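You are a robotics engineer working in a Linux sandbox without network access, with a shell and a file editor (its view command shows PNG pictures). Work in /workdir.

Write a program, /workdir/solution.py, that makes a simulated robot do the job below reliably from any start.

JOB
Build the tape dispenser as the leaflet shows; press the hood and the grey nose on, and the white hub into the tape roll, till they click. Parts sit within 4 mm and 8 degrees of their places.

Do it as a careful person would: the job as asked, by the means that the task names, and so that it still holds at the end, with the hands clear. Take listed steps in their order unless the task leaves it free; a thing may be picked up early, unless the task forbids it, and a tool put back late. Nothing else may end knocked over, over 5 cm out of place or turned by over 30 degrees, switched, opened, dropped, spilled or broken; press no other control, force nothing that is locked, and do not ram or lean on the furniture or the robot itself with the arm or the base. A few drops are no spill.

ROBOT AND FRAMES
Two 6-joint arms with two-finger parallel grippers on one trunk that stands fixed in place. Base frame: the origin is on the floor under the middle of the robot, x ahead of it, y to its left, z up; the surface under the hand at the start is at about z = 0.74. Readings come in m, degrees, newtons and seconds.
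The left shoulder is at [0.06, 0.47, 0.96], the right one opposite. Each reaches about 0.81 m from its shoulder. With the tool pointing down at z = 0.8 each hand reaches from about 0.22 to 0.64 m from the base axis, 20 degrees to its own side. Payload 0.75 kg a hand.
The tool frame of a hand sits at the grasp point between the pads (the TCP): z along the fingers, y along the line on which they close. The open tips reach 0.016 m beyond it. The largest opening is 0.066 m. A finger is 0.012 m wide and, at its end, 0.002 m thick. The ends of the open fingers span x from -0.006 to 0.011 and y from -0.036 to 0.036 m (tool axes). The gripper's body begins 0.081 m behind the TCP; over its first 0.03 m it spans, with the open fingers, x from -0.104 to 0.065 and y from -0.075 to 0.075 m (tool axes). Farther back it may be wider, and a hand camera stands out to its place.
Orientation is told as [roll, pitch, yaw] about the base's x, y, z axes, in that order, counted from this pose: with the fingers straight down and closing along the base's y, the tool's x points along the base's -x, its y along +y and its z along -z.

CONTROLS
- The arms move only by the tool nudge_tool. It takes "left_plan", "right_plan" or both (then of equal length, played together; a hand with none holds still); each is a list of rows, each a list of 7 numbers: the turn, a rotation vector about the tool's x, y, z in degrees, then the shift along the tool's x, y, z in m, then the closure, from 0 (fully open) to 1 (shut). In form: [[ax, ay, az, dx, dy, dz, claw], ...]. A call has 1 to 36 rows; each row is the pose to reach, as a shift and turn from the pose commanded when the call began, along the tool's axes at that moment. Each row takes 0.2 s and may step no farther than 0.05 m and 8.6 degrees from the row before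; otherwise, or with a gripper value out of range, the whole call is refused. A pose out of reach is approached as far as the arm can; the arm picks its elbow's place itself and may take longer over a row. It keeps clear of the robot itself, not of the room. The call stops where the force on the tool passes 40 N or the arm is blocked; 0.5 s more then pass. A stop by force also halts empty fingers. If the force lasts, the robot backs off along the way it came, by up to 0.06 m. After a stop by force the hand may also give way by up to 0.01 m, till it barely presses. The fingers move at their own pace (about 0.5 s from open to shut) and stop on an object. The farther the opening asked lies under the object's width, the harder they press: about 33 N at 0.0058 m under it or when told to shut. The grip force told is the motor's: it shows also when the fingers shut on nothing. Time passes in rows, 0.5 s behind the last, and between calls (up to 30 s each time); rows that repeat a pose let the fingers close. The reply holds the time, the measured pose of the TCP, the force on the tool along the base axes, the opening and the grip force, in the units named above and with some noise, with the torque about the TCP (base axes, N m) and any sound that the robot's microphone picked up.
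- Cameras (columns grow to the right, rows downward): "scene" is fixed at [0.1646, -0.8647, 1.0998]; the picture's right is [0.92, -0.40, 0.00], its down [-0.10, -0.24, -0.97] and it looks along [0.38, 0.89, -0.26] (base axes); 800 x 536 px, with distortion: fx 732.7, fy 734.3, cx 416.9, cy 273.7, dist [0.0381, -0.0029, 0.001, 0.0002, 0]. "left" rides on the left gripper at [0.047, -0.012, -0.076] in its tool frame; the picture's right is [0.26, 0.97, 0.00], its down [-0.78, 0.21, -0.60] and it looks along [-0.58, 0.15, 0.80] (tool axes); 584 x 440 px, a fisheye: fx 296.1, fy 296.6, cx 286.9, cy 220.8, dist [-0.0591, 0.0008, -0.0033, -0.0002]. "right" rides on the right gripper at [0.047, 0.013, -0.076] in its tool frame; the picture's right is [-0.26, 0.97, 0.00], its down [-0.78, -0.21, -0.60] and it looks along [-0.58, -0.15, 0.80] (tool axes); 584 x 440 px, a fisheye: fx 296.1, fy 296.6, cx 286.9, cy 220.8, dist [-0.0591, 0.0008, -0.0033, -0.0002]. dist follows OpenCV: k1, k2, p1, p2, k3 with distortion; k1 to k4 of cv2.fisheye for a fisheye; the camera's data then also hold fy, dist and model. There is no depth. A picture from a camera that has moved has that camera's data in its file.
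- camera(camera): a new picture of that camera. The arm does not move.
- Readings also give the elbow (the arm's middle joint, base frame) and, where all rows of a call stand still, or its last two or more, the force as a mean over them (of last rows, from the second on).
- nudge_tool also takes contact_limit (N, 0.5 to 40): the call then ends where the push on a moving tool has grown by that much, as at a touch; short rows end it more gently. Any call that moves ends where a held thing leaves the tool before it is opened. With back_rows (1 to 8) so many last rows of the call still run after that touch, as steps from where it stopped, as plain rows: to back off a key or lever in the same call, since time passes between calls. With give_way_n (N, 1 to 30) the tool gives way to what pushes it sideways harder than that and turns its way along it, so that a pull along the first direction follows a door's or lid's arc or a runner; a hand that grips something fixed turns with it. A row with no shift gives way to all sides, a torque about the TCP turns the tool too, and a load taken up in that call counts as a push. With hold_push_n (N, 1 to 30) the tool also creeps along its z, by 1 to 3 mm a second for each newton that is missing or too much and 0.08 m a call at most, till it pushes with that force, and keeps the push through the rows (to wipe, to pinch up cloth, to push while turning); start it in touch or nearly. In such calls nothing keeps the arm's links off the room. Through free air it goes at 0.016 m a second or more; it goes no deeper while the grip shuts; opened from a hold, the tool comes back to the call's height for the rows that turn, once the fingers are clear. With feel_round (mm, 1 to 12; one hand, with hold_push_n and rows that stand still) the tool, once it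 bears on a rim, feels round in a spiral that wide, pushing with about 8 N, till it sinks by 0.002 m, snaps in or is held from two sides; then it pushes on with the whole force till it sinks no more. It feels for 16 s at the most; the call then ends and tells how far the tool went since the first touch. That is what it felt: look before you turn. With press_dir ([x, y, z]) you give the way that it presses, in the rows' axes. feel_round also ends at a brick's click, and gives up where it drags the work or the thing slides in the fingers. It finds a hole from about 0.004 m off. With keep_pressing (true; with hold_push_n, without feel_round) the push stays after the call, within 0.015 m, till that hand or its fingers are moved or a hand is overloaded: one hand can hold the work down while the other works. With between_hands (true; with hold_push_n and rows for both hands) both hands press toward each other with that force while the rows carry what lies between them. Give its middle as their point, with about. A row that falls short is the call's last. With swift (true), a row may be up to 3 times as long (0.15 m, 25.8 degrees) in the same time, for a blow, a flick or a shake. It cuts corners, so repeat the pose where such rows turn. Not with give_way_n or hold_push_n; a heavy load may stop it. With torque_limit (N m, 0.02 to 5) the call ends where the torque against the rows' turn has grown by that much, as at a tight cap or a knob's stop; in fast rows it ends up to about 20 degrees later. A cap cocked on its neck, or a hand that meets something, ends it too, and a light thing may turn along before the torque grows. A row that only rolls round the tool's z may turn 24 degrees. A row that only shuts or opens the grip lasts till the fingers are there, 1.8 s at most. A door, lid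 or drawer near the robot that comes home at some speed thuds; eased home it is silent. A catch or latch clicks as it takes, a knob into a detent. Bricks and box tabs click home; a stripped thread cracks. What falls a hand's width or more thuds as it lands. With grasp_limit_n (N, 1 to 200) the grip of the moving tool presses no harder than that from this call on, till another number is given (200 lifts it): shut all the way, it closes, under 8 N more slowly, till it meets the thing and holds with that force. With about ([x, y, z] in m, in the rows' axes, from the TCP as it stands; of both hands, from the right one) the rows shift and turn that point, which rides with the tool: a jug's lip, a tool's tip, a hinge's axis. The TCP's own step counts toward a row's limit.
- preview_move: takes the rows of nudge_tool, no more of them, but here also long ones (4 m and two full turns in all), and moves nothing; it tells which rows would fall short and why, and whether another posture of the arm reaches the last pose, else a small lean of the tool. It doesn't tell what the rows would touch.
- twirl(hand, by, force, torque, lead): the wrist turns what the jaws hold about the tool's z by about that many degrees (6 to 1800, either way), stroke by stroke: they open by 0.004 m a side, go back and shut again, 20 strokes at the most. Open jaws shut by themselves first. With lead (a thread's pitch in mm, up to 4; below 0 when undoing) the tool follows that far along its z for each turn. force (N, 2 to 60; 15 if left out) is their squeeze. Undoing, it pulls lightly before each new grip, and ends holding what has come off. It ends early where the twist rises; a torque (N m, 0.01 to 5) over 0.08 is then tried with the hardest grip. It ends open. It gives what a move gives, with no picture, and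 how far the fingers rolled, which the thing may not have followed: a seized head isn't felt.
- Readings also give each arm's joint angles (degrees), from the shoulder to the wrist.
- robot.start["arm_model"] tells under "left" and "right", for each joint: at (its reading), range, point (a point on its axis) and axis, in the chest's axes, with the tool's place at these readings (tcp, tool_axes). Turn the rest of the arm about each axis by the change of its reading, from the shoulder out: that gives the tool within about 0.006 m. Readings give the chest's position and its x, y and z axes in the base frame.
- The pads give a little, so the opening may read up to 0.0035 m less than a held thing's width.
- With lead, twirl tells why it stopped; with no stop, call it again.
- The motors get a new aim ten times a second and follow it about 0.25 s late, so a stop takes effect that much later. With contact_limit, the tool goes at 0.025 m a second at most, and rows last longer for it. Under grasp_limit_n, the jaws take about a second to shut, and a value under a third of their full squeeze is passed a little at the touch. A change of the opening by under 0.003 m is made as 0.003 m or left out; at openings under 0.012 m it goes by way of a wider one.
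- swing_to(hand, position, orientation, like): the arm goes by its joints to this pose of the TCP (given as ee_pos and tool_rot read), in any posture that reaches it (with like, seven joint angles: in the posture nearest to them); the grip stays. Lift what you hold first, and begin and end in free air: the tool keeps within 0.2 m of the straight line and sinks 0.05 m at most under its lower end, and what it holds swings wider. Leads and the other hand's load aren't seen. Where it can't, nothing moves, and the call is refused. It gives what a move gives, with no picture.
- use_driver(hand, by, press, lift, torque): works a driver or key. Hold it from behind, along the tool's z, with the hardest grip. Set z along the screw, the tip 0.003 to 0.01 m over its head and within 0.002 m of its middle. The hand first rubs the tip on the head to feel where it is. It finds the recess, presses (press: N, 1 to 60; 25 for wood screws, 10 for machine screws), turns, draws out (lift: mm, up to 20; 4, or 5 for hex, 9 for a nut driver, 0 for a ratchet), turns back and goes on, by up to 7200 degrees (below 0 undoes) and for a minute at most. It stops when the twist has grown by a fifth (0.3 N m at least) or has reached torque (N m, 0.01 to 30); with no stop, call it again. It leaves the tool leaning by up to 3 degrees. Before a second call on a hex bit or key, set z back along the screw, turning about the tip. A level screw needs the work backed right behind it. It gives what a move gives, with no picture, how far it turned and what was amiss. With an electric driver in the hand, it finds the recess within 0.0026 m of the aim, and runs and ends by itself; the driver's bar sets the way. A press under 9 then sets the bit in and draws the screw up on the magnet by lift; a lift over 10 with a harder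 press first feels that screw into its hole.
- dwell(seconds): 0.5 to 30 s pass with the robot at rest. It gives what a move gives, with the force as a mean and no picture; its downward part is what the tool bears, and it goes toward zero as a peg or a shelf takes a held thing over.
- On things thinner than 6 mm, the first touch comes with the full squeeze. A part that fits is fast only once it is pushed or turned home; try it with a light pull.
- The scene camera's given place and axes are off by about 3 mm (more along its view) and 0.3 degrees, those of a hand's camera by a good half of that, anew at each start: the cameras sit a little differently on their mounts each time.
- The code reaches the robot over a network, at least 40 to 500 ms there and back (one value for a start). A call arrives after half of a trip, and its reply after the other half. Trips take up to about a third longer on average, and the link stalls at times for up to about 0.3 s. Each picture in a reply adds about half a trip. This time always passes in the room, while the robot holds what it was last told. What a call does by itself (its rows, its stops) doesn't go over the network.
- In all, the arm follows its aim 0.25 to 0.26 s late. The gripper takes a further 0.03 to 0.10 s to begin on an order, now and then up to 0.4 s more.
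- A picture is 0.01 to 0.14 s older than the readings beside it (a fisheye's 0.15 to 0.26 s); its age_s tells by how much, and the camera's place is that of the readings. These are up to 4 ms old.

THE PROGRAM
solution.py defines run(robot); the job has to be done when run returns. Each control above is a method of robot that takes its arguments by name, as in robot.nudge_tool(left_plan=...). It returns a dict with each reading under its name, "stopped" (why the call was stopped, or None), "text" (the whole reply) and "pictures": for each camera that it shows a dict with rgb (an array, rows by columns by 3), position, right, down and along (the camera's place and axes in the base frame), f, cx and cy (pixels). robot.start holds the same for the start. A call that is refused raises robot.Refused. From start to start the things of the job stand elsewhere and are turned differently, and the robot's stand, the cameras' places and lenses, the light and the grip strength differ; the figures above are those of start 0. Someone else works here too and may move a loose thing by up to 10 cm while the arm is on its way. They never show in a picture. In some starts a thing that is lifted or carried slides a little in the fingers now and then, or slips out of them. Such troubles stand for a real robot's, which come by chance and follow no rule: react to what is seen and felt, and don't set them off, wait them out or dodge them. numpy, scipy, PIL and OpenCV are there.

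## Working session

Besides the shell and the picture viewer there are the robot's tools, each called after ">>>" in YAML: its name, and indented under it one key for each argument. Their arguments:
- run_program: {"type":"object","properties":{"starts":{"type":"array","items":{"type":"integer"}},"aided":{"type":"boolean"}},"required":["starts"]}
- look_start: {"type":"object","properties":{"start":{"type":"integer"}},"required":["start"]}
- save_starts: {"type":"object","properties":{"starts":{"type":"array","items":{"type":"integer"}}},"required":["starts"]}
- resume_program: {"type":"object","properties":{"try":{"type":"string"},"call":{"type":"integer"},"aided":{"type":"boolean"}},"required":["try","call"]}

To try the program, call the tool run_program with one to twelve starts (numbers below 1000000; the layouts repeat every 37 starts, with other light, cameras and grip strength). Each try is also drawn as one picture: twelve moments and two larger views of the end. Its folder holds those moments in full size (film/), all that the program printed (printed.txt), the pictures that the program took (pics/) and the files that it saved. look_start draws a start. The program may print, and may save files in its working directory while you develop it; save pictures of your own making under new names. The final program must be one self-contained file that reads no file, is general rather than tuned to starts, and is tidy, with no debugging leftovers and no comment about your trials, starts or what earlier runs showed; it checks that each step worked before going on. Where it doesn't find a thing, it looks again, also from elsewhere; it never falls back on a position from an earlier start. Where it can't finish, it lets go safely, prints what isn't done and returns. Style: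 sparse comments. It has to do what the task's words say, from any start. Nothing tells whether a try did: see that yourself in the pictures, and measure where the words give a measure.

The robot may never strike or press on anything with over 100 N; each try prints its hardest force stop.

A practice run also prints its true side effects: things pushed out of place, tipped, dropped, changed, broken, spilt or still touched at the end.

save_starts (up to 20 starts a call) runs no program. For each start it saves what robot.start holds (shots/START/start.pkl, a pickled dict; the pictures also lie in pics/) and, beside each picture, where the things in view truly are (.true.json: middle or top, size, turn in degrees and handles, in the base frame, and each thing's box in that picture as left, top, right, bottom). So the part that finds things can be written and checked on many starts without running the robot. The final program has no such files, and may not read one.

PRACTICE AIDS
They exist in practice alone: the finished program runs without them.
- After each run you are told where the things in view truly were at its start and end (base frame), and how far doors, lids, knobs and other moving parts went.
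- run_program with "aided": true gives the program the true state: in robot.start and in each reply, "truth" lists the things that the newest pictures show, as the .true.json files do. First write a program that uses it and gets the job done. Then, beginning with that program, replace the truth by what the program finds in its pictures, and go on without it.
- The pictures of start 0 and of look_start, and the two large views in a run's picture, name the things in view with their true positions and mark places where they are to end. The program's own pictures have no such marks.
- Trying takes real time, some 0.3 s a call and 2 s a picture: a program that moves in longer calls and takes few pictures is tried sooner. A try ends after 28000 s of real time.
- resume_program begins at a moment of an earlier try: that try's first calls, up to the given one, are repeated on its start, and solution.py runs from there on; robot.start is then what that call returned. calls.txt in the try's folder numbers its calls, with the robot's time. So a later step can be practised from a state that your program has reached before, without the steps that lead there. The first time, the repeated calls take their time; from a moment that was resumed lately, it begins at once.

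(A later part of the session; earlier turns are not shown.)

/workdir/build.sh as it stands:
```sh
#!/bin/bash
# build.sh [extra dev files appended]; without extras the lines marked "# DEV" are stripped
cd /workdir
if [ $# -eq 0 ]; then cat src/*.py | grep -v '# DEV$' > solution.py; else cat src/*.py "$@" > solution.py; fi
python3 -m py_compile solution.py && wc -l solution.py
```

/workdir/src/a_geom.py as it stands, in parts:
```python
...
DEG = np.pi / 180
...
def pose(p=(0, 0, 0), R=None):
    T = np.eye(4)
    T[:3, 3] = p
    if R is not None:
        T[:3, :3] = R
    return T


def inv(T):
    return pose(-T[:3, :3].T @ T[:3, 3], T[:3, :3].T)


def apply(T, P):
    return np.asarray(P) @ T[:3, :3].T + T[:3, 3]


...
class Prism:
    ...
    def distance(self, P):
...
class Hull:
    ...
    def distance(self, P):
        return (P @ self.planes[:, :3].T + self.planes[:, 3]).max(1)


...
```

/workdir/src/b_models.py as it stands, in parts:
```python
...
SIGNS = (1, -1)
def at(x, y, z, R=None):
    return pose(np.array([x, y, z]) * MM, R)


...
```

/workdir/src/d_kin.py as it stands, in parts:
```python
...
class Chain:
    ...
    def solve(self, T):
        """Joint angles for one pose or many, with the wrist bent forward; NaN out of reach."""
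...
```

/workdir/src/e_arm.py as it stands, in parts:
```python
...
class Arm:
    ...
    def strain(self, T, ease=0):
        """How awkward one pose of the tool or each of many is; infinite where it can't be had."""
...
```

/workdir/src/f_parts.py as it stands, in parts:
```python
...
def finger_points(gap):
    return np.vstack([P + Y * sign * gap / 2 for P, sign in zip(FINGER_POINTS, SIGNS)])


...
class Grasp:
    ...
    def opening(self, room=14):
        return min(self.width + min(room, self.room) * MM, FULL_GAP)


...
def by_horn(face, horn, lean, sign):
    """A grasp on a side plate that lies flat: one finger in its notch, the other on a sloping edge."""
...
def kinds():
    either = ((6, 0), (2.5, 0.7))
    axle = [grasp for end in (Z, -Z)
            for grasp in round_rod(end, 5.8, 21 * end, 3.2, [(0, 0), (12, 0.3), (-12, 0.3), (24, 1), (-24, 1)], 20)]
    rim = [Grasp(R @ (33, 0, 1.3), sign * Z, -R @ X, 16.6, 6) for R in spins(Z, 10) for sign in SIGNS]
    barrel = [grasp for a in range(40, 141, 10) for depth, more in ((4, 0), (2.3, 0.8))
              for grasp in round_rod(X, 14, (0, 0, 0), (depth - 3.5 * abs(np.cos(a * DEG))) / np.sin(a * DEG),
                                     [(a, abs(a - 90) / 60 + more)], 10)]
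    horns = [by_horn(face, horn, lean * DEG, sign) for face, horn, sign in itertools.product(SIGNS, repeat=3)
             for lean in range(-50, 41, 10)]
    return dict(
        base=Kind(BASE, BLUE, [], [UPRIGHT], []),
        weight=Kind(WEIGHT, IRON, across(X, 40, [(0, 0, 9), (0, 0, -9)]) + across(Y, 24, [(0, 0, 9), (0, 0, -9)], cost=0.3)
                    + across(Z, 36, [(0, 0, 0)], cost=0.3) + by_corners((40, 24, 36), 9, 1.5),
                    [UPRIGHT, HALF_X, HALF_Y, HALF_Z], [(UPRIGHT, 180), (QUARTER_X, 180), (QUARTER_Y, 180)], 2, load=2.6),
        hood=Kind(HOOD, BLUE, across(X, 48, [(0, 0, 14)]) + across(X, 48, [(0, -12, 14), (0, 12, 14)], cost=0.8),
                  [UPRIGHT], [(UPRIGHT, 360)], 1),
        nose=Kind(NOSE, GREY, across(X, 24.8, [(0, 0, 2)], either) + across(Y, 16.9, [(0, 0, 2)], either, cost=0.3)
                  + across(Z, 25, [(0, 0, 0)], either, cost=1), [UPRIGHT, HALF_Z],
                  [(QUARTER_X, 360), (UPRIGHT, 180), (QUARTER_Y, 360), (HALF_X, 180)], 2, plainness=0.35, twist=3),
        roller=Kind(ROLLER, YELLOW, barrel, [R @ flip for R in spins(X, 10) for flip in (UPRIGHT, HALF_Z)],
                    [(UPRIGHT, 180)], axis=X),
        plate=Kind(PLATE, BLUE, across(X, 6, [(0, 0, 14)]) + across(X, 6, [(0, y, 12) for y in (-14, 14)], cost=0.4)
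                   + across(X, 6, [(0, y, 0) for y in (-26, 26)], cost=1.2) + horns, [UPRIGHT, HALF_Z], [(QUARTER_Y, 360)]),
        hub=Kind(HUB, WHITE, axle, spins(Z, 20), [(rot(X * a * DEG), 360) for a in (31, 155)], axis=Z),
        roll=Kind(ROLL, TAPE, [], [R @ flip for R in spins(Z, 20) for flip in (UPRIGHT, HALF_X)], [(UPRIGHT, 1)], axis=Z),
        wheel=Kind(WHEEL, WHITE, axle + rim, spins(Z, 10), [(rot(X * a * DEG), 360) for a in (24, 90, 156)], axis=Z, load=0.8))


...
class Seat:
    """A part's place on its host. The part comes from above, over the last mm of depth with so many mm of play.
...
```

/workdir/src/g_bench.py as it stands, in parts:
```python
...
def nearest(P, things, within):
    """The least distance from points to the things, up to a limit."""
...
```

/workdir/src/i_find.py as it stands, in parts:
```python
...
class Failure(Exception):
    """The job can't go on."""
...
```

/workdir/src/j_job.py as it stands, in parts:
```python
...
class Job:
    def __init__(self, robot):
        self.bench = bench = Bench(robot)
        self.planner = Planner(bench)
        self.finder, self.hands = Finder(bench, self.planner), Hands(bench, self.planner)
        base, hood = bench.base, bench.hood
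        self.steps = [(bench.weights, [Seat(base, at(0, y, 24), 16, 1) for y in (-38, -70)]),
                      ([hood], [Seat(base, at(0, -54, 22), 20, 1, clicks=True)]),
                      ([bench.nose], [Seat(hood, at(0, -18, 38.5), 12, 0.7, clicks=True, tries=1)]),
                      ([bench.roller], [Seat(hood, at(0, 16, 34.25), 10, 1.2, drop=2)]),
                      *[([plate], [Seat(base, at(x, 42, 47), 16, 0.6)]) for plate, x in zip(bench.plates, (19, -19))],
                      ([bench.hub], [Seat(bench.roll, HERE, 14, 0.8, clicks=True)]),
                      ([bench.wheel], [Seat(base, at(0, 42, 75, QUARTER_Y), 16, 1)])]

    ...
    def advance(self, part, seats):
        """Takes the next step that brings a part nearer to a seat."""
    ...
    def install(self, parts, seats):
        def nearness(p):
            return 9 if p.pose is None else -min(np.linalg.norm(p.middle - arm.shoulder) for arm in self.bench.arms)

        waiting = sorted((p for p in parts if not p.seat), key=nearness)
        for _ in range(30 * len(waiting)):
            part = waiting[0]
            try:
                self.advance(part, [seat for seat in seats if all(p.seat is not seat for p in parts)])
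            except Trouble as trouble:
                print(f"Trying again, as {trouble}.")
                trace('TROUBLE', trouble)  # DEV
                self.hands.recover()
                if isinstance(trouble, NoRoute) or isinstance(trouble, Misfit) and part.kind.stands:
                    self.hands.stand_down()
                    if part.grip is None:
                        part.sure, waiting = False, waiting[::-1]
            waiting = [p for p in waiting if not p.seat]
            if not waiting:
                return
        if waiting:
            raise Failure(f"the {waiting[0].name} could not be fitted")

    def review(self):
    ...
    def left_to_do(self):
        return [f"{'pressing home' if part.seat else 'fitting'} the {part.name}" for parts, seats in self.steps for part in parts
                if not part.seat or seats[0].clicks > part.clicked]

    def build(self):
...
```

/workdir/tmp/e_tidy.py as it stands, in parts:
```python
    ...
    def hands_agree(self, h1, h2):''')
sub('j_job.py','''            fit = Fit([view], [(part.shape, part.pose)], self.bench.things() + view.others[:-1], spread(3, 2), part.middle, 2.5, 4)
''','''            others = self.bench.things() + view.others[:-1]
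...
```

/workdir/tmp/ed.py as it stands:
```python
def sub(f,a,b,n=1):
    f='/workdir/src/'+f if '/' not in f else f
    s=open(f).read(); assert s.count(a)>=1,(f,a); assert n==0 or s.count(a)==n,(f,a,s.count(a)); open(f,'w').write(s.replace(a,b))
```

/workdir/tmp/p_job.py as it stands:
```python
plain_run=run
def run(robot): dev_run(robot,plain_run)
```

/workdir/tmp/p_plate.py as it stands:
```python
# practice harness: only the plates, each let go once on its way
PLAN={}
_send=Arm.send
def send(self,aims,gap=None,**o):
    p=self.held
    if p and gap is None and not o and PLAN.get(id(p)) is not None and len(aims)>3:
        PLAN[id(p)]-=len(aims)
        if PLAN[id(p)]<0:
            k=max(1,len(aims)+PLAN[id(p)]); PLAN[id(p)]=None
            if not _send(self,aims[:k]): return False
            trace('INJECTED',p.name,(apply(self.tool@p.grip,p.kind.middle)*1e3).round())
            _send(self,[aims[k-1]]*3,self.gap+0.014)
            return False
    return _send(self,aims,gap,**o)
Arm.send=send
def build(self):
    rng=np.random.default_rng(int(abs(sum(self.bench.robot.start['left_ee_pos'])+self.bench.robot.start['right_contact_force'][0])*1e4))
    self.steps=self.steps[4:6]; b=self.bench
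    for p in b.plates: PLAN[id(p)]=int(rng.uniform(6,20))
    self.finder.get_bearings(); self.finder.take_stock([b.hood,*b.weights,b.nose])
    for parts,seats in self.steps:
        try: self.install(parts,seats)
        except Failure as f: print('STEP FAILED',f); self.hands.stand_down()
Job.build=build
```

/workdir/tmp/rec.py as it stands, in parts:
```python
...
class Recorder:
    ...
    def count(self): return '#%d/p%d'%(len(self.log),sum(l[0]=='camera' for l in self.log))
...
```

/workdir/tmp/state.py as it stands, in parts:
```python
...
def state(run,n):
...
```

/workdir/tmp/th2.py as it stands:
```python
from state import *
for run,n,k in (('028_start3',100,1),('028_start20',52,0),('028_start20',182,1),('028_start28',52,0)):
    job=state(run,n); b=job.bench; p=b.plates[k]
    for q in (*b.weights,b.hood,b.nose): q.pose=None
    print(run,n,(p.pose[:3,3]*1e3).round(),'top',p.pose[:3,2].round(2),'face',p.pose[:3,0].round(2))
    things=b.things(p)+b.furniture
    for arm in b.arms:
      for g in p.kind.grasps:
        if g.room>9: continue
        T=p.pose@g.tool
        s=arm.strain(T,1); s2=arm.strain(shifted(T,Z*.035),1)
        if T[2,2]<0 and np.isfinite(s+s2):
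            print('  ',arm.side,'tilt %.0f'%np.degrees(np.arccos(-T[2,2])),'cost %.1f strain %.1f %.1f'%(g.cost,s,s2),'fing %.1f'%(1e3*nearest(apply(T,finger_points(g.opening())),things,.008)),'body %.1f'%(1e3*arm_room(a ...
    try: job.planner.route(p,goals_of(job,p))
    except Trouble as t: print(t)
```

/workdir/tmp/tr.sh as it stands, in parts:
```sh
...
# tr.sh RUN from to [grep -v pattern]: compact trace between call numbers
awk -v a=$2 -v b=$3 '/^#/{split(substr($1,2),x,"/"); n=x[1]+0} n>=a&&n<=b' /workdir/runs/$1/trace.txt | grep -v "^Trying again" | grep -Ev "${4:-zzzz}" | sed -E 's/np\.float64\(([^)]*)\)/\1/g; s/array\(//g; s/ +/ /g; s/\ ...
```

```bash
cd /workdir/tmp && cat > th3.py <<'E'
from state import *
for run,n,k in (('028_start20',52,0),('028_start20',182,1)):
    job=state(run,n); b=job.bench; p=b.plates[k]; arm=b.arms[0]
    things=b.things(p)+b.furniture
    for face,horn,sign in itertools.product(SIGNS,repeat=3):
      for lean in (-20,-30,-40,-50):
        g=by_horn(face,horn,lean*DEG,sign); T=p.pose@g.tool
        if T[2,2]>0: continue
        P=apply(T,finger_points(g.opening())); d=[nearest(P,[t],.008) for t in things]; j=int(np.argmin(d)); q=arm.solve(T)
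        print(horn,sign,lean,'strain %.1f'%arm.strain(T,1),(q/DEG).round(),'fing %.1f'%(d[j]*1e3),j,len(things),(P[things[j][0].distance(apply(inv(things[j][1]),P)).argmin()]*1e3).round())
E
timeout 400 python3 th3.py
```

```text
1 1 -20 strain inf [-38.  nan  nan  nan  nan  nan] fing 1.5 11 15 [ 15. 171.  15.]
1 1 -30 strain inf [-37.  nan  nan  nan  nan  nan] fing 1.5 11 15 [ 12. 171.  16.]
1 1 -40 strain inf [-35.  nan  nan  nan  nan  nan] fing 1.6 11 15 [ 10. 171.  16.]
1 1 -50 strain inf [-34.  nan  nan  nan  nan  nan] fing 1.6 11 15 [  9. 171.  16.]
1 -1 -20 strain inf [-39.  nan  nan  nan  nan  nan] fing 1.5 11 15 [ 15. 171.  15.]
1 -1 -30 strain inf [-37.  nan  nan  nan  nan  nan] fing 1.5 11 15 [ 13. 171.  16.]
1 -1 -40 strain inf [-36.  nan  nan  nan  nan  nan] fing 1.6 11 15 [ 11. 171.  16.]
1 -1 -50 strain inf [-34.  nan  nan  nan  nan  nan] fing 1.6 11 15 [  9. 171.  16.]
-1 1 -20 strain inf [-38.  nan  nan  nan  nan  nan] fing 7.2 10 15 [ 19. 132.   7.]
-1 1 -30 strain inf [-36.  nan  nan  nan  nan  nan] fing 7.0 10 15 [ 18. 131.   7.]
-1 1 -40 strain inf [-34.  nan  nan  nan  nan  nan] fing 6.9 10 15 [ 15. 130.   7.]
-1 1 -50 strain inf [-32.  nan  nan  nan  nan  nan] fing 6.8 10 15 [ 14. 130.   7.]
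-1 -1 -20 strain inf [-37.  nan  nan  nan  nan  nan] fing 7.2 10 15 [ 19. 132.   7.]
-1 -1 -30 strain inf [-35.  nan  nan  nan  nan  nan] fing 7.0 10 15 [ 17. 131.   7.]
-1 -1 -40 strain inf [-33.  nan  nan  nan  nan  nan] fing 6.9 10 15 [ 15. 130.   7.]
-1 -1 -50 strain inf [-31.  nan  nan  nan  nan  nan] fing 6.8 10 15 [ 14. 130.   7.]
1 1 -20 strain inf [-34.  nan  nan  nan  nan  nan] fing 3.5 10 15 [ 96. 134.   4.]
1 1 -30 strain inf [-34.  nan  nan  nan  nan  nan] fing 4.0 10 15 [ 94. 134.   4.]
1 1 -40 strain inf [-33.  nan  nan  nan  nan  nan] fing 4.4 10 15 [ 91. 135.   4.]
1 1 -50 strain inf [-33.  nan  nan  nan  nan  nan] fing -0.3 14 15 [194. 149.  37.]
1 -1 -20 strain inf [-34.  nan  nan  nan  nan  nan] fing 3.5 10 15 [ 96. 134.   4.]
1 -1 -30 strain inf [-34.  nan  nan  nan  nan  nan] fing 3.9 10 15 [ 94. 134.   4.]
1 -1 -40 strain inf [-33.  nan  nan  nan  nan  nan] fing 4.3 10 15 [ 92. 135.   4.]
1 -1 -50 strain inf [-33.  nan  nan  nan  nan  nan] fing 4.6 10 15 [ 90. 135.   5.]
-1 1 -20 strain inf [-34.  nan  nan  nan  nan  nan] fing 0.3 10 15 [ 98. 114.   0.]
-1 1 -30 strain inf [-32.  nan  nan  nan  nan  nan] fing 0.6 10 15 [ 97. 114.   1.]
-1 1 -40 strain inf [-31.  nan  nan  nan  nan  nan] fing 0.9 10 15 [ 94. 113.   1.]
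-1 1 -50 strain inf [-30.  nan  nan  nan  nan  nan] fing 1.1 10 15 [ 93. 113.   1.]
-1 -1 -20 strain inf [-33.  nan  nan  nan  nan  nan] fing 0.3 10 15 [ 98. 114.   0.]
-1 -1 -30 strain inf [-32.  nan  nan  nan  nan  nan] fing 0.7 10 15 [ 96. 114.   1.]
-1 -1 -40 strain inf [-31.  nan  nan  nan  nan  nan] fing 1.0 10 15 [ 94. 113.   1.]
-1 -1 -50 strain inf [-30.  nan  nan  nan  nan  nan] fing 1.2 10 15 [ 93. 113.   1.]
```

```bash
cd /workdir/tmp && sed -i 's/range(-50, 41, 10)\]/range(-40, 51, 10)]/' ../src/f_parts.py && sed -i 's/(-20,-30,-40,-50)/(30,40,50)/' th3.py && timeout 400 python3 th3.py; timeout 400 python3 th2.py | grep -E "^028|route|reach"
```

```text
1 1 30 strain 0.9 [-47.  59.  54.  36.  53. -50.] fing -2.3 6 15 [-14. 186.  49.]
1 1 40 strain 0.4 [-49.  55.  65.  51.  43. -66.] fing -1.2 6 15 [-14. 181.  40.]
1 1 50 strain 0.5 [-51.  54.  74.  72.  38. -86.] fing -1.9 6 15 [-15. 182.  35.]
1 -1 30 strain 0.7 [-48.  58.  57.  37.  52. 128.] fing -2.6 6 15 [-14. 186.  45.]
1 -1 40 strain 0.3 [-49.  55.  67.  53.  42. 113.] fing -2.6 6 15 [-14. 188.  51.]
1 -1 50 strain 0.5 [-51.  54.  74.  73.  38.  93.] fing -2.8 6 15 [-14. 188.  35.]
-1 1 30 strain inf [-52.  nan  nan  nan  nan  nan] fing 5.3 0 15 [-8. 99. 27.]
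-1 1 40 strain inf [-54.  80.  19.  49.  77. 106.] fing 0.6 0 15 [-19.  86.  23.]
-1 1 50 strain inf [-56.  76.  31.  61.  71.  96.] fing -5.3 0 15 [-18.  88.  14.]
-1 -1 30 strain inf [-51.  nan  nan  nan  nan  nan] fing 6.8 10 15 [ 14. 130.   7.]
-1 -1 40 strain inf [-53.  nan  nan  nan  nan  nan] fing 4.7 0 15 [ -7. 100.  25.]
-1 -1 50 strain inf [-55.  76.  30.  60.  72. -83.] fing -2.8 0 15 [-24.  85.  19.]
1 1 30 strain inf [-38.  nan  nan  nan  nan  nan] fing 4.6 10 15 [ 90. 135.   5.]
1 1 40 strain inf [-39.  nan  nan  nan  nan  nan] fing 4.3 10 15 [ 92. 135.   4.]
1 1 50 strain 2.9 [-40.  67.  42.  29.  36. -32.] fing 3.8 10 15 [ 94. 134.   4.]
1 -1 30 strain inf [-39.  nan  nan  nan  nan  nan] fing 4.5 10 15 [ 91. 135.   5.]
1 -1 40 strain inf [-39.  nan  nan  nan  nan  nan] fing 4.1 10 15 [ 93. 134.   4.]
1 -1 50 strain 2.6 [-40.  67.  44.  30.  34. 147.] fing 3.1 10 15 [ 97. 133.   3.]
-1 1 30 strain inf [-44.  nan  nan  nan  nan  nan] fing 1.0 10 15 [ 94. 113.   1.]
-1 1 40 strain inf [-45.  nan  nan  nan  nan  nan] fing 0.7 10 15 [ 96. 114.   1.]
-1 1 50 strain inf [-47.  nan  nan  nan  nan  nan] fing 0.3 10 15 [100. 115.   0.]
-1 -1 30 strain inf [-43.  nan  nan  nan  nan  nan] fing 1.1 10 15 [ 93. 113.   1.]
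-1 -1 40 strain inf [-45.  nan  nan  nan  nan  nan] fing 0.9 10 15 [ 94. 113.   1.]
-1 -1 50 strain inf [-47.  nan  nan  nan  nan  nan] fing 0.6 10 15 [ 97. 114.   1.]
028_start3 100 [-53. 138.   6.] top [-0.68  0.73 -0.06] face [0.   0.08 1.  ]
the side plate is out of reach
028_start20 52 [-27. 147.  12.] top [0.99 0.11 0.02] face [-0.    0.21 -0.98]
the side plate is out of reach
028_start20 182 [ 58. 138.  12.] top [ 0.98 -0.09 -0.17] face [-0.16  0.14 -0.98]
side plate route 22.7 0 [('left', 17, False, 'air', 74), ('right', 6, False, 'seat', 50)]
028_start28 52 [84. 66.  5.] top [ 0.98  0.17 -0.1 ] face [-0.1  -0.   -0.99]
side plate route 18.2 0 [('right', 17, False, 'air', 84), ('left', 6, False, 'seat', 30)]
```

```bash
cd /workdir/tmp && python3 - <<'E'
from ed import sub
sub('j_job.py','''                      *[([plate], [Seat(base, at(x, 42, 47), 16, 0.6)]) for plate, x in zip(bench.plates, (19, -19))],
''','''                      *[(bench.plates, [Seat(base, at(x, 42, 47), 16, 0.6)]) for x in (19, -19)],
''')
sub('j_job.py','''        def nearness(p):
            return 9 if p.pose is None else -min(np.linalg.norm(p.middle - arm.shoulder) for arm in self.bench.arms)

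        waiting = sorted((p for p in parts if not p.seat), key=nearness)
        for _ in range(30 * len(waiting)):
            part = waiting[0]
            try:
                self.advance(part, [seat for seat in seats if all(p.seat is not seat for p in parts)])
''','''        """Fills the seats, with the farthest of the parts first, or with another when that one can't be had."""
        def nearness(p):
            return 9 if p.pose is None else -min(np.linalg.norm(p.middle - arm.shoulder) for arm in self.bench.arms)

        waiting = sorted(parts, key=nearness)
        for attempt in itertools.count():
            waiting, free = [p for p in waiting if not p.seat], [s for s in seats if all(p.seat is not s for p in parts)]
            if not free:
                return
            part = waiting[0]
            if attempt == 30 * len(seats):
                raise Failure(f"the {part.name} could not be fitted")
            try:
                self.advance(part, free)
''')
sub('j_job.py','''            waiting = [p for p in waiting if not p.seat]
            if not waiting:
                return
        if waiting:
            raise Failure(f"the {waiting[0].name} could not be fitted")
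''','')
sub('j_job.py','''        return [f"{'pressing home' if part.seat else 'fitting'} the {part.name}" for parts, seats in self.steps for part in parts
                if not part.seat or seats[0].clicks > part.clicked]
''','''        clicking = {part: seats[0].clicks for parts, seats in self.steps for part in parts}
        return [f"{'pressing home' if part.seat else 'fitting'} the {part.name}" for part, clicks in clicking.items()
                if not part.seat or clicks > part.clicked]
''')
E
sed -n '/def install/,/def review/p' ../src/j_job.py; cd .. && ./build.sh tmp/rec.py tmp/p_job.py tmp/p_plate.py
```

```text
    def install(self, parts, seats):
        """Fills the seats, with the farthest of the parts first, or with another when that one can't be had."""
        def nearness(p):
            return 9 if p.pose is None else -min(np.linalg.norm(p.middle - arm.shoulder) for arm in self.bench.arms)

        waiting = sorted(parts, key=nearness)
        for attempt in itertools.count():
            waiting, free = [p for p in waiting if not p.seat], [s for s in seats if all(p.seat is not s for p in parts)]
            if not free:
                return
            part = waiting[0]
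            if attempt == 30 * len(seats):
                raise Failure(f"the {part.name} could not be fitted")
            try:
                self.advance(part, free)
            except Trouble as trouble:
                print(f"Trying again, as {trouble}.")
                trace('TROUBLE', trouble)  # DEV
                self.hands.recover()
                if isinstance(trouble, NoRoute) or isinstance(trouble, Misfit) and part.kind.stands:
                    self.hands.stand_down()
                    if part.grip is None:
                        part.sure, waiting = False, waiting[::-1]

    def review(self):
2417 solution.py
```

>>> run_program:
  starts: [20,28,24,5,9,33]

```text
start 20: the program ran to its end; ended at 775 s after 244 calls; force stops 0; side effects: none; picture: runs/029_start20/film.png
truly, at the start (base frame, m): side plate middle [0.536, 0.15, 0.792], turned -90.0 degrees; iron weight middle [0.638, -0.305, 0.767], turned -78.0 degrees; side plate middle [0.584, 0.15, 0.792], turned -90.0 degrees; iron weight middle [0.637, -0.128, 0.767], turned 102.0 degrees; guide roller middle [0.43, -0.136, 0.76], turned -90.0 degrees; tape hub middle [0.435, 0.0, 0.778], turned -90.0 degrees; weight hood middle [0.497, -0.25, 0.77], turned 36.0 degrees; grey tape nose middle [0.403, -0.181, 0.757], turned 94.0 degrees; new tape roll middle [0.435, 0.14, 0.779], turned -90.0 degrees; dispenser work board middle [0.51, -0.07, 0.758], turned -90.0 degrees; dispenser base middle [0.55, -0.07, 0.76], turned -90.0 degrees
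truly, at the end (base frame, m): side plate middle [0.569, -0.029, 0.796], turned -90.0 degrees; iron weight middle [0.638, -0.305, 0.767], turned -78.0 degrees; side plate middle [0.565, 0.063, 0.763], turned -50.0 degrees; iron weight middle [0.637, -0.128, 0.767], turned 102.0 degrees; guide roller middle [0.43, -0.136, 0.76], turned -90.0 degrees; tape hub middle [0.435, 0.0, 0.778], turned -116.0 degrees; weight hood middle [0.497, -0.25, 0.77], turned 36.0 degrees; grey tape nose middle [0.403, -0.181, 0.757], turned 95.0 degrees; new tape roll middle [0.434, 0.14, 0.779], turned -90.0 degrees
ing again, as the side plate is out of reach.
Trying again, as the side plate is out of reach.
Trying again, as the side plate is out of reach.
Trying again, as the side plate is out of reach.
Trying again, as the side plate is out of reach.
Trying again, as the side plate is out of reach.
Trying again, as the side plate is out of reach.
STEP FAILED the side plate could not be fitted
Not done: fitting the side plate.

start 28: the program ran to its end; ended at 1542 s after 773 calls; force stops 1, the hardest at 40 N; side effects: none; picture: runs/029_start28/film.png
truly, at the start (base frame, m): side plate middle [0.436, 0.15, 0.792], turned -90.0 degrees; iron weight middle [0.585, 0.036, 0.752], turned 17.0 degrees; side plate middle [0.484, 0.15, 0.792], turned -90.0 degrees; iron weight middle [0.521, -0.091, 0.767], turned 68.0 degrees; guide roller middle [0.33, -0.136, 0.76], turned -90.0 degrees; tape hub middle [0.335, 0.0, 0.778], turned -90.0 degrees; weight hood middle [0.316, -0.328, 0.77], turned 178.0 degrees; grey tape nose middle [0.299, -0.27, 0.757], turned -118.0 degrees; new tape roll middle [0.335, 0.14, 0.779], turned -90.0 degrees;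 dispenser base middle [0.45, -0.07, 0.76], turned -90.0 degrees; dispenser work board middle [0.41, -0.07, 0.758], turned -90.0 degrees; tape dispenser leaflet middle [0.74, -0.079, 0.873], turned -95.0 degrees
truly, at the end (base frame, m): side plate middle [0.507, 0.053, 0.765], turned 170.0 degrees; iron weight middle [0.585, 0.036, 0.752], turned 17.0 degrees; side plate middle [0.436, -0.025, 0.796], turned 90.0 degrees; iron weight middle [0.525, -0.089, 0.767], turned 67.0 degrees; guide roller middle [0.333, -0.132, 0.76], turned -90.0 degrees; tape hub middle [0.339, 0.003, 0.778], turned -79.0 degrees; weight hood middle [0.318, -0.325, 0.77], turned 177.0 degrees; grey tape nose middle [0.301, -0.267, 0.757], turned -118.0 degrees; new tape roll middle [0.34, 0.143, 0.779], turned -90.0 degrees; bright steel tab middle [0.575, -0.531, 0.764], turned -90.0 degrees; black plastic sleeve middle [0.575, -0.567, 0.761], turned -90.0 degrees; rusty reject tab middle [0.575, -0.603, 0.764], turned -90.0 degrees; bright steel tab middle [0.575, -0.639, 0.764], turned -90.0 degrees; black plastic sleeve middle [0.625, -0.549, 0.761], turned -90.0 degrees; bright steel tab middle [0.625, -0.585, 0.764], turned -90.0 degrees
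e plate does not go in.
Trying again, as the side plate does not go in.
Trying again, as the side plate does not go in.
Trying again, as the side plate is not where it was.
Trying again, as the right arm was stopped on its way.
The side plate has fallen.
Trying again, as the right arm was stopped on its way.
Trying again, as the right arm was stopped on its way.
The side plate has fallen.
The tape dispenser is built.

start 24: the program ran to its end; ended at 765 s after 255 calls; force stops 0; side effects: none; picture: runs/029_start24/film.png
truly, at the start (base frame, m): side plate middle [0.536, 0.2, 0.792], turned -90.0 degrees; iron weight middle [0.644, -0.107, 0.767], turned 149.0 degrees; side plate middle [0.584, 0.2, 0.792], turned -90.0 degrees; iron weight middle [0.64, 0.065, 0.767], turned 146.0 degrees; guide roller middle [0.43, -0.085, 0.76], turned -90.0 degrees; tape hub middle [0.435, 0.05, 0.778], turned -90.0 degrees; weight hood middle [0.393, -0.306, 0.77], turned 83.0 degrees; grey tape nose middle [0.489, -0.129, 0.757], turned -102.0 degrees; new tape roll middle [0.435, 0.19, 0.779], turned -90.0 degrees; dispenser work board middle [0.51, -0.02, 0.758], turned -90.0 degrees; dispenser base middle [0.55, -0.02, 0.76], turned -90.0 degrees
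truly, at the end (base frame, m): side plate middle [0.568, 0.022, 0.796], turned -90.0 degrees; iron weight middle [0.644, -0.107, 0.767], turned 149.0 degrees; side plate middle [0.641, 0.135, 0.752], turned -11.0 degrees; iron weight middle [0.64, 0.065, 0.767], turned 146.0 degrees; guide roller middle [0.43, -0.086, 0.76], turned -90.0 degrees; tape hub middle [0.435, 0.05, 0.778], turned -90.0 degrees; weight hood middle [0.393, -0.306, 0.77], turned 83.0 degrees; grey tape nose middle [0.489, -0.129, 0.757], turned -102.0 degrees; new tape roll middle [0.435, 0.19, 0.779], turned -90.0 degrees
ing again, as the side plate is out of reach.
Trying again, as the side plate is out of reach.
Trying again, as the side plate is out of reach.
Trying again, as the side plate is out of reach.
Trying again, as the side plate is out of reach.
Trying again, as the side plate is out of reach.
Trying again, as the side plate is out of reach.
STEP FAILED the side plate could not be fitted
Not done: fitting the side plate.

start 5: the program ran to its end; ended at 223 s after 91 calls; force stops 0; side effects: none; picture: runs/029_start5/film.png
truly, at the start (base frame, m): side plate middle [0.486, 0.2, 0.792], turned -90.0 degrees; iron weight middle [0.572, -0.043, 0.767], turned 151.0 degrees; side plate middle [0.534, 0.2, 0.792], turned -90.0 degrees; iron weight middle [0.615, -0.209, 0.758], turned -179.0 degrees; guide roller middle [0.38, -0.086, 0.76], turned -90.0 degrees; tape hub middle [0.385, 0.05, 0.778], turned -90.0 degrees; weight hood middle [0.459, -0.205, 0.77], turned 96.0 degrees; grey tape nose middle [0.308, -0.253, 0.753], turned -179.0 degrees; new tape roll middle [0.385, 0.19, 0.779], turned -90.0 degrees; dispenser work board middle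 [0.46, -0.02, 0.758], turned -90.0 degrees; dispenser base middle [0.5, -0.02, 0.76], turned -90.0 degrees
truly, at the end (base frame, m): side plate middle [0.434, 0.015, 0.764], turned -88.0 degrees; iron weight middle [0.572, -0.043, 0.767], turned 151.0 degrees; side plate middle [0.481, 0.021, 0.796], turned -91.0 degrees; iron weight middle [0.615, -0.209, 0.758], turned -179.0 degrees; guide roller middle [0.38, -0.086, 0.76], turned -90.0 degrees; tape hub middle [0.385, 0.05, 0.778], turned -90.0 degrees; weight hood middle [0.459, -0.205, 0.77], turned 96.0 degrees; grey tape nose middle [0.308, -0.253, 0.753], turned -179.0 degrees; new tape roll middle [0.385, 0.19, 0.779], turned -90.0 degrees; black plastic sleeve middle [0.625, -0.517, 0.761], turned -90.0 degrees
Trying again, as the left arm was stopped on its way.
The side plate has fallen.
Trying again, as the left arm was stopped on its way.
The side plate has fallen.
The tape dispenser is built.

start 9: the program ran to its end; ended at 553 s after 191 calls; force stops 0; side effects: none; picture: runs/029_start9/film.png
truly, at the start (base frame, m): side plate middle [0.536, 0.2, 0.792], turned -90.0 degrees; iron weight middle [0.631, -0.228, 0.767], turned -31.0 degrees; side plate middle [0.584, 0.2, 0.792], turned -90.0 degrees; iron weight middle [0.644, -0.296, 0.767], turned -19.0 degrees; guide roller middle [0.43, -0.085, 0.76], turned -90.0 degrees; tape hub middle [0.435, 0.05, 0.778], turned -90.0 degrees; weight hood middle [0.5, -0.262, 0.77], turned 99.0 degrees; grey tape nose middle [0.401, -0.177, 0.757], turned -33.0 degrees; new tape roll middle [0.435, 0.19, 0.779], turned -90.0 degrees; dispenser work board middle [0.51, -0.02, 0.758], turned -90.0 degrees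; dispenser base middle [0.55, -0.02, 0.76], turned -90.0 degrees
truly, at the end (base frame, m): side plate middle [0.499, 0.123, 0.76], turned -128.0 degrees; iron weight middle [0.631, -0.228, 0.767], turned -31.0 degrees; side plate middle [0.567, 0.023, 0.796], turned -90.0 degrees; iron weight middle [0.644, -0.295, 0.767], turned -19.0 degrees; guide roller middle [0.43, -0.085, 0.76], turned -90.0 degrees; tape hub middle [0.434, 0.05, 0.778], turned -90.0 degrees; weight hood middle [0.5, -0.262, 0.77], turned 99.0 degrees; grey tape nose middle [0.401, -0.177, 0.757], turned -33.0 degrees; new tape roll middle [0.434, 0.19, 0.779], turned -90.0 degrees
ing again, as the side plate is out of reach.
Trying again, as the side plate is out of reach.
Trying again, as the side plate is out of reach.
Trying again, as the side plate is out of reach.
Trying again, as the side plate is out of reach.
Trying again, as the side plate is out of reach.
Trying again, as the side plate is out of reach.
STEP FAILED the side plate could not be fitted
Not done: fitting the side plate.

start 33: the program ran to its end; ended at 448 s after 179 calls; force stops 0; side effects: none; picture: runs/029_start33/film.png
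truly, at the start (base frame, m): side plate middle [0.486, 0.2, 0.792], turned -90.0 degrees; iron weight middle [0.548, -0.332, 0.767], turned -41.0 degrees; side plate middle [0.534, 0.2, 0.792], turned -90.0 degrees; iron weight middle [0.618, -0.31, 0.758], turned 18.0 degrees; guide roller middle [0.38, -0.085, 0.76], turned -90.0 degrees; tape hub middle [0.385, 0.05, 0.778], turned -90.0 degrees; weight hood middle [0.461, -0.314, 0.77], turned 144.0 degrees; grey tape nose middle [0.331, -0.253, 0.757], turned 176.0 degrees; new tape roll middle [0.385, 0.19, 0.779], turned -90.0 degrees; dispenser work board middle [0.46, -0.02, 0.758], turned -90.0 degrees; dispenser base middle [0.5, -0.02, 0.76], turned -90.0 degrees; tape dispenser leaflet middle [0.771, 0.11, 0.873], turned -86.0 degrees
truly, at the end (base frame, m): side plate middle [0.482, 0.021, 0.796], turned 90.0 degrees; iron weight middle [0.548, -0.332, 0.767], turned -41.0 degrees; side plate middle [0.52, 0.021, 0.796], turned -90.0 degrees; iron weight middle [0.618, -0.31, 0.758], turned 18.0 degrees; guide roller middle [0.38, -0.085, 0.76], turned -90.0 degrees; tape hub middle [0.385, 0.05, 0.778], turned -90.0 degrees; weight hood middle [0.461, -0.314, 0.77], turned 144.0 degrees; grey tape nose middle [0.331, -0.253, 0.757], turned 177.0 degrees; new tape roll middle [0.385, 0.19, 0.779], turned -90.0 degrees; bright steel tab middle [0.625, -0.481, 0.764], turned -90.0 degrees
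Trying again, as the left arm was stopped on its way.
The side plate has fallen.
Trying again, as the left hand does not get to the side plate.
Trying again, as the left arm was stopped on its way.
The side plate has fallen.
Trying again, as the fingers missed the side plate.
Trying again, as the fingers missed the side plate.
The tape dispenser is built.
```

```bash
cd /workdir; show(){ grep -E "INJECT|route|TROUBLE|inspect|SLID|passing|at grasp|seated|fallen" runs/029_start$1/trace.txt | sed -E 's/np\.float64\(([^)]*)\)/\1/g; s/array\(//g; s/ +/ /g; s/\/p[0-9]+//; s/side plate/pl/; s/ False,//g' | awk '/out of reach/{n++; if(n>1) next} /inspect/{if(n>1) next} /route/{n=0} {print}' | cut -c1-115; }; for s in 5 33; do echo == $s; show $s; done; echo == 28; show 28 | grep -vE "at grasp|passing" | head -70
```

```text
== 5
#18 pl route 2.2 0 [('left', 6, 'seat', 30)]
#25 at grasp [ 0.22 0.08 0.1 0.02 -0.33 -0.11]
#29 pl route 2.2 1 [('left', 6, 'seat', 29)]
#34 INJECTED pl [17. 42. 81.]
#35 TROUBLE the left arm was stopped on its way
The pl has fallen.
#44 inspect pl 2 (0.65, 0.34, 0.57, 340, [ 2.61, 0.08, -16.29, -0.68, 0.48, 0.35]))
#44 pl route 0.9 0 [('left', 6, 'seat', 30)]
#49 at grasp [ 0.37 0.34 0.25 0.08 -0.27 0.45]
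#53 pl route 0.8 1 [('left', 6, 'seat', 29)]
#55 INJECTED pl [ -5. 53. 153.]
#56 TROUBLE the left arm was stopped on its way
The pl has fallen.
#63 inspect pl 2 (0.7, 0.5, 0.7, 244, [ 21.66, -10.56, -18.69, 3.93, 5.52, 0.03]))
#63 pl route 11.7 0 [('right', 17, True, 'air', 30), ('left', 6, 'seat', 20)]
#70 at grasp [-0.55 0.44 0.18 0.2 -0.06 0.28]
#74 grip 0.65 141 SLID [ 0.07 -0.64 0. 5.85 -1.99 1.82] loc 0.68 gap 0.0053
#74 pl route 2.3 1 [('right', 6, 'seat', 60)]
#88 seated [ 0.31 1.26 -0.09 0.1 -0.07 -0.19] False
== 33
#17 pl route 1.6 0 [('left', 6, 'seat', 30)]
#25 at grasp [ 2.31 -2.07 -0.94 0.2 -0.04 0.12]
#29 at grasp [ 0.75 -1.65 -0.11 0.05 -0.27 0. ]
#33 pl route 1.4 1 [('left', 6, 'seat', 29)]
#35 INJECTED pl [ 36. 79. 102.]
#36 TROUBLE the left arm was stopped on its way
The pl has fallen.
#45 inspect pl 2 (0.67, 0.4, 0.57, 428, [ -5.42, -12.53, -2.01, 7.31, -8.97, 0.67]))
#45 pl route 1.7 0 [('left', 6, 'seat', 30)]
#50 at grasp [ 0.18 -0.69 0.64 0.09 -0.4 0.07]
#54 pl route 1.2 1 [('left', 6, 'seat', 30)]
#65 seated [ 0.35 -0.13 -0.56 0.12 -0.56 -0.24] False
#65 pl route 0.7 0 [('left', 6, 'seat', 30)]
#72 at grasp [ 2.7 -4.03 -1.59 0.22 0.04 0.18]
#76 at grasp [ 2.66 -4.17 -1.44 0.38 0.3 0.31]
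#80 at grasp [ 2.73 -3.88 -0.68 0.34 -0.2 0.24]
#81 TROUBLE the left hand does not get to the pl
#83 pl route 1.5 0 [('left', 6, 'seat', 30)]
#91 at grasp [-1.9 3.2 -0.89 -0.35 -0.3 0.14]
#95 at grasp [ 0.46 0.79 0.56 -0.09 -0.14 0.11]
#99 pl route 1.3 1 [('left', 6, 'seat', 30)]
#101 INJECTED pl [ 5. 161. 140.]
#102 TROUBLE the left arm was stopped on its way
The pl has fallen.
#108 inspect pl 2 (0.29, 0.02, 0.13, 467, [-20.62, -22.14, -6.8 , 76.83, -13.44, 29.03]))
#113 inspect pl 2 (0.99, 0.47, 0.74, 462, [ 0.06, -0.06, -0.05, 0.12, -0.07, 0.13]))
#113 pl route 9.7 0 [('left', 17, 'seat', 71)]
#118 at grasp [ 1.1 1.26 0.04 -0.33 0.2 -0.33]
#119 TROUBLE the fingers missed the pl
#125 inspect pl 2 (1.06, 0.52, 0.73, 480, [ 4.01, 2.18, -0.25, 0.32, 0.86, 2.11]))
#125 pl route 10.1 0 [('left', 17, 'seat', 71)]
#130 at grasp [ 2.03 0.05 2.18 -0.07 0.46 0.02]
#134 at grasp [-0.74 0.28 -0.55 -0.25 -0.19 0.1 ]
#135 TROUBLE the fingers missed the pl
#141 inspect pl 2 (0.96, 0.62, 0.68, 465, [ -2.55, 6.18, -1.74, 3.14, 1.22, -14.63]))
#141 pl route 9.8 0 [('left', 17, 'seat', 71)]
#147 at grasp [ 1.73 -0.78 -0.26 -0.06 0.02 -0.03]
#151 at grasp [ 0.65 -0.76 0.12 0.39 -0.12 0.03]
#155 pl route 3.8 1 [('left', 17, 'seat', 71)]
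#160 grip 0.74 187 SLID [ 0.03 0.02 -0.85 -0.12 1.65 0.34] loc 0.76 gap 0.0157
#177 seated [-0.51 0.46 0.2 0.33 0.03 0.11] False
== 28
#18 pl route 1.4 0 [('left', 6, 'seat', 30)]
#33 pl route 1.4 1 [('left', 6, 'seat', 30)]
#35 INJECTED pl [ 25. 58. 103.]
#36 TROUBLE the left arm was stopped on its way
The pl has fallen.
#46 inspect pl 2 (0.2, 0.01, 0.24, 428, [ -2.55, -1.09, -37.28, 0.17, 102.3 , -1.38]))
#53 inspect pl 2 (1.07, 0.37, 0.68, 538, [ 0.03, -0. , 0.01, -0.07, -0.04, -0.05]))
#53 pl route 16.7 0 [('right', 17, 'air', 74), ('left', 6, 'seat', 30)]
#66 grip 0.72 99 SLID [-1.35 0.11 1.3 -0.19 -1.83 1.93] loc 0.64 gap 0.0152
#68 pl route 8.5 1 [('right', 17, 'air', 76), ('left', 6, 'seat', 30)]
#86 pl route 2.1 1 [('left', 6, 'seat', 30)]
#99 seated [ 0.02 -1.15 -0.27 -0.26 -0.37 -0.08] False
#99 pl route 0.7 0 [('left', 6, 'seat', 30)]
#111 pl route 0.6 1 [('left', 6, 'seat', 30)]
#113 INJECTED pl [ -7. 52. 151.]
#114 TROUBLE the left arm was stopped on its way
The pl has fallen.
#121 inspect pl 2 (0.75, 0.45, 0.75, 147, [ 27.44, -7.02, -19.48, 4.74, 4.81, 0.22]))
#121 pl route 16.6 0 [('right', 17, True, 'air', 66), ('left', 6, 'air', 45), ('right', 6, 'seat', 30)]
#132 grip 0.42 107 SLID [ -4.95 0.8 4.99 2.04 -12.48 -0.1 ] loc 0.44 gap 0.0053
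#132 pl route 0.9 1 [('right', 6, 'seat', 18)]
#134 grip 0.45 105 SLID [ 0.13 0.36 1.77 1.22 -14.39 -0.83] loc 0.36 gap 0.0053
#138 grip 0.39 112 SLID [ 4.71 0.79 -5.02 0.78 -0.62 0.03] loc 0.39 gap 0.0053
#140 grip 0.4 116 SLID [ 5.67 0.87 -9.05 -0.52 -12.43 -0.75] loc 0.37 gap 0.0055
#140 TROUBLE the right arm can't reach that far
#142 pl route 0.8 1 [('right', 6, 'seat', 11)]
#147 grip 0.59 97 SLID [-6.97 -1.15 9.54 0.45 2.07 -0.94] loc 0.36 gap 0.0053
#149 grip 0.67 89 SLID [-6.9 -0.5 7.59 -0.73 0.3 -0.59] loc 0.35 gap 0.0055
#151 grip 0.6 94 SLID [ 4.98 0.27 -6.44 0.34 -1.59 1.54] loc 0.38 gap 0.0053
#167 grip 0.47 87 SLID [ -0.88 0.41 -3.18 -0.55 -15.27 0.49] loc 0.34 gap 0.0052
#183 grip 0.52 80 SLID [ 0.27 0.25 -2.99 -0.02 1.82 -0.03] loc 0.5 gap 0.0052
#185 grip 0.52 77 SLID [ 0.56 0.45 -3.15 0.17 -1.83 -0.65] loc 0.49 gap 0.0052
#193 TROUBLE the pl does not go in
#195 pl route 0.2 1 [('right', 6, 'seat', 26)]
#201 grip 0.51 73 SLID [ 1.19 0.09 -3.45 0.47 -2.4 0.82] loc 0.5 gap 0.0051
#203 grip 0.52 76 SLID [-0.42 0.07 2.36 -0.39 0.68 -0.59] loc 0.55 gap 0.0052
#205 grip 0.6 81 SLID [ 1.47 0.2 0.41 -0.2 1.63 -0.17] loc 0.46 gap 0.0052
#215 grip 0.54 79 SLID [ 2.15 0.25 -0.87 -0.28 0.41 0.29] loc 0.51 gap 0.0052
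#219 grip 0.58 82 SLID [ 0.97 0.42 -1.71 -0.19 0.41 -0.34] loc 0.47 gap 0.0051
#229 grip 0.4 84 SLID [ 0.05 0.03 0.86 0.25 -1.91 -0.2 ] loc 0.44 gap 0.0051
#241 TROUBLE the pl does not go in
#243 pl route 0.3 1 [('right', 6, 'seat', 26)]
#247 grip 0.49 88 SLID [-0.47 0.09 3.14 -0.27 1.13 -0.45] loc 0.5 gap 0.0051
#262 grip 0.41 88 SLID [-0.04 -0.11 -0.16 0.6 -7.48 0.18] loc 0.46 gap 0.0052
#277 grip 0.52 115 SLID [-2.14 -0.01 6.63 0.37 4.43 -2. ] loc 0.63 gap 0.0052
#279 grip 0.41 99 SLID [ 4.36 0.74 -5.44 1.76 9.76 -0.68] loc 0.51 gap 0.0052
#281 grip 0.53 129 SLID [-2.1 0.05 1.11 -1.51 -3.64 0.44] loc 0.45 gap 0.0052
#285 grip 0.5 119 SLID [-0.58 0.31 -0.23 -1.05 -6.99 -0.22] loc 0.46 gap 0.0051
#290 TROUBLE the pl does not go in
#292 pl route 0.5 1 [('right', 6, 'seat', 29)]
#296 grip 0.43 96 SLID [ 1.68 -0.39 0.41 1.75 9.78 0.12] loc 0.49 gap 0.0052
#298 grip 0.41 98 SLID [ 0.21 -0.51 2.82 -0.41 -0.61 0.41] loc 0.44 gap 0.0052
#307 grip 0.56 134 SLID [-0.76 0.41 -2.3 -0.37 -4.88 -0.49] loc 0.45 gap 0.0052
#331 TROUBLE the pl does not go in
#333 pl route 0.3 1 [('right', 6, 'seat', 26)]
#339 grip 0.5 134 SLID [-0.11 0.16 2.69 -0.87 1.51 -0.34] loc 0.47 gap 0.0052
#341 grip 0.58 127 SLID [-0.15 -0.38 -1.36 0.63 -1.19 0.91] loc 0.46 gap 0.0051
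#353 grip 0.56 130 SLID [-0.26 1.03 -0.27 -1.37 -0.22 -1.62] loc 0.47 gap 0.0052
#363 grip 0.33 93 SLID [ 1.6 -0.64 -3.43 0.24 -3.61 2.48] loc 0.47 gap 0.0051
#375 TROUBLE the pl does not go in
#377 pl route 0.3 1 [('right', 6, 'seat', 27)]
#383 grip 0.6 126 SLID [ 0.4 0.11 0.67 -0.19 1.8 -0.01] loc 0.48 gap 0.0051
#387 grip 0.44 92 SLID [ 0.45 -0.05 -3.77 0.15 -2.56 0.67] loc 0.46 gap 0.0051
#391 grip 0.45 95 SLID [-0.43 -0.32 2.23 -0.53 0.77 0.29] loc 0.46 gap 0.0051
#407 grip 0.48 87 SLID [-1.84 0.28 3.07 -1.07 -1.19 0.56] loc 0.48 gap 0.0051
#409 grip 0.42 86 SLID [ 0.69 0.34 -4.86 0.9 -5.96 -0.08] loc 0.47 gap 0.0051
#417 grip 0.52 101 SLID [-2.77 -0.66 3.58 -0.28 -4.99 -1.08] loc 0.56 gap 0.0052
#417 TROUBLE the pl does not go in
#420 pl route 1.1 1 [('right', 6, 'seat', 37)]
#422 grip 0.43 71 SLID [-1.82 -0.83 2.26 0.47 -3.34 0.64] loc 0.63 gap 0.0052
```

```bash
cd /workdir && ls && ls versions && wc -l src/* && cat build.sh && cp -r src versions/v11 && grep -n "makeshift" src/*.py
```

```text
__pycache__
build.sh
pics
runs
shots
solution.py
src
start0
tmp
versions
v1
v10
v1b
v2
v3
v4
v5
v6
v7
v8
v9
   236 src/a_geom.py
    88 src/b_models.py
   331 src/c_vision.py
    70 src/d_kin.py
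   301 src/e_arm.py
   193 src/f_parts.py
   329 src/g_bench.py
   329 src/h_plan.py
   144 src/i_find.py
   342 src/j_job.py
  2363 total
#!/bin/bash
# build.sh [extra dev files appended]; without extras the lines marked "# DEV" are stripped
cd /workdir
if [ $# -eq 0 ]; then cat src/*.py | grep -v '# DEV$' > solution.py; else cat src/*.py "$@" > solution.py; fi
python3 -m py_compile solution.py && wc -l solution.py
src/h_plan.py:93:        for ease, makeshift in ((1, False),) if part.grip is not None else ((0, False), (1, False), (0, True), (1, True)):
src/h_plan.py:94:            route = Route(self.bench, part, goals, ease, makeshift)
src/h_plan.py:178:    def __init__(self, bench, part, goals, ease=0, makeshift=False):
src/h_plan.py:183:        further = [part.grasp.moved_to(inv(part.grip))] if holder else self.makeshift_grasps() if makeshift else []
src/h_plan.py:203:    def makeshift_grasps(self):
```

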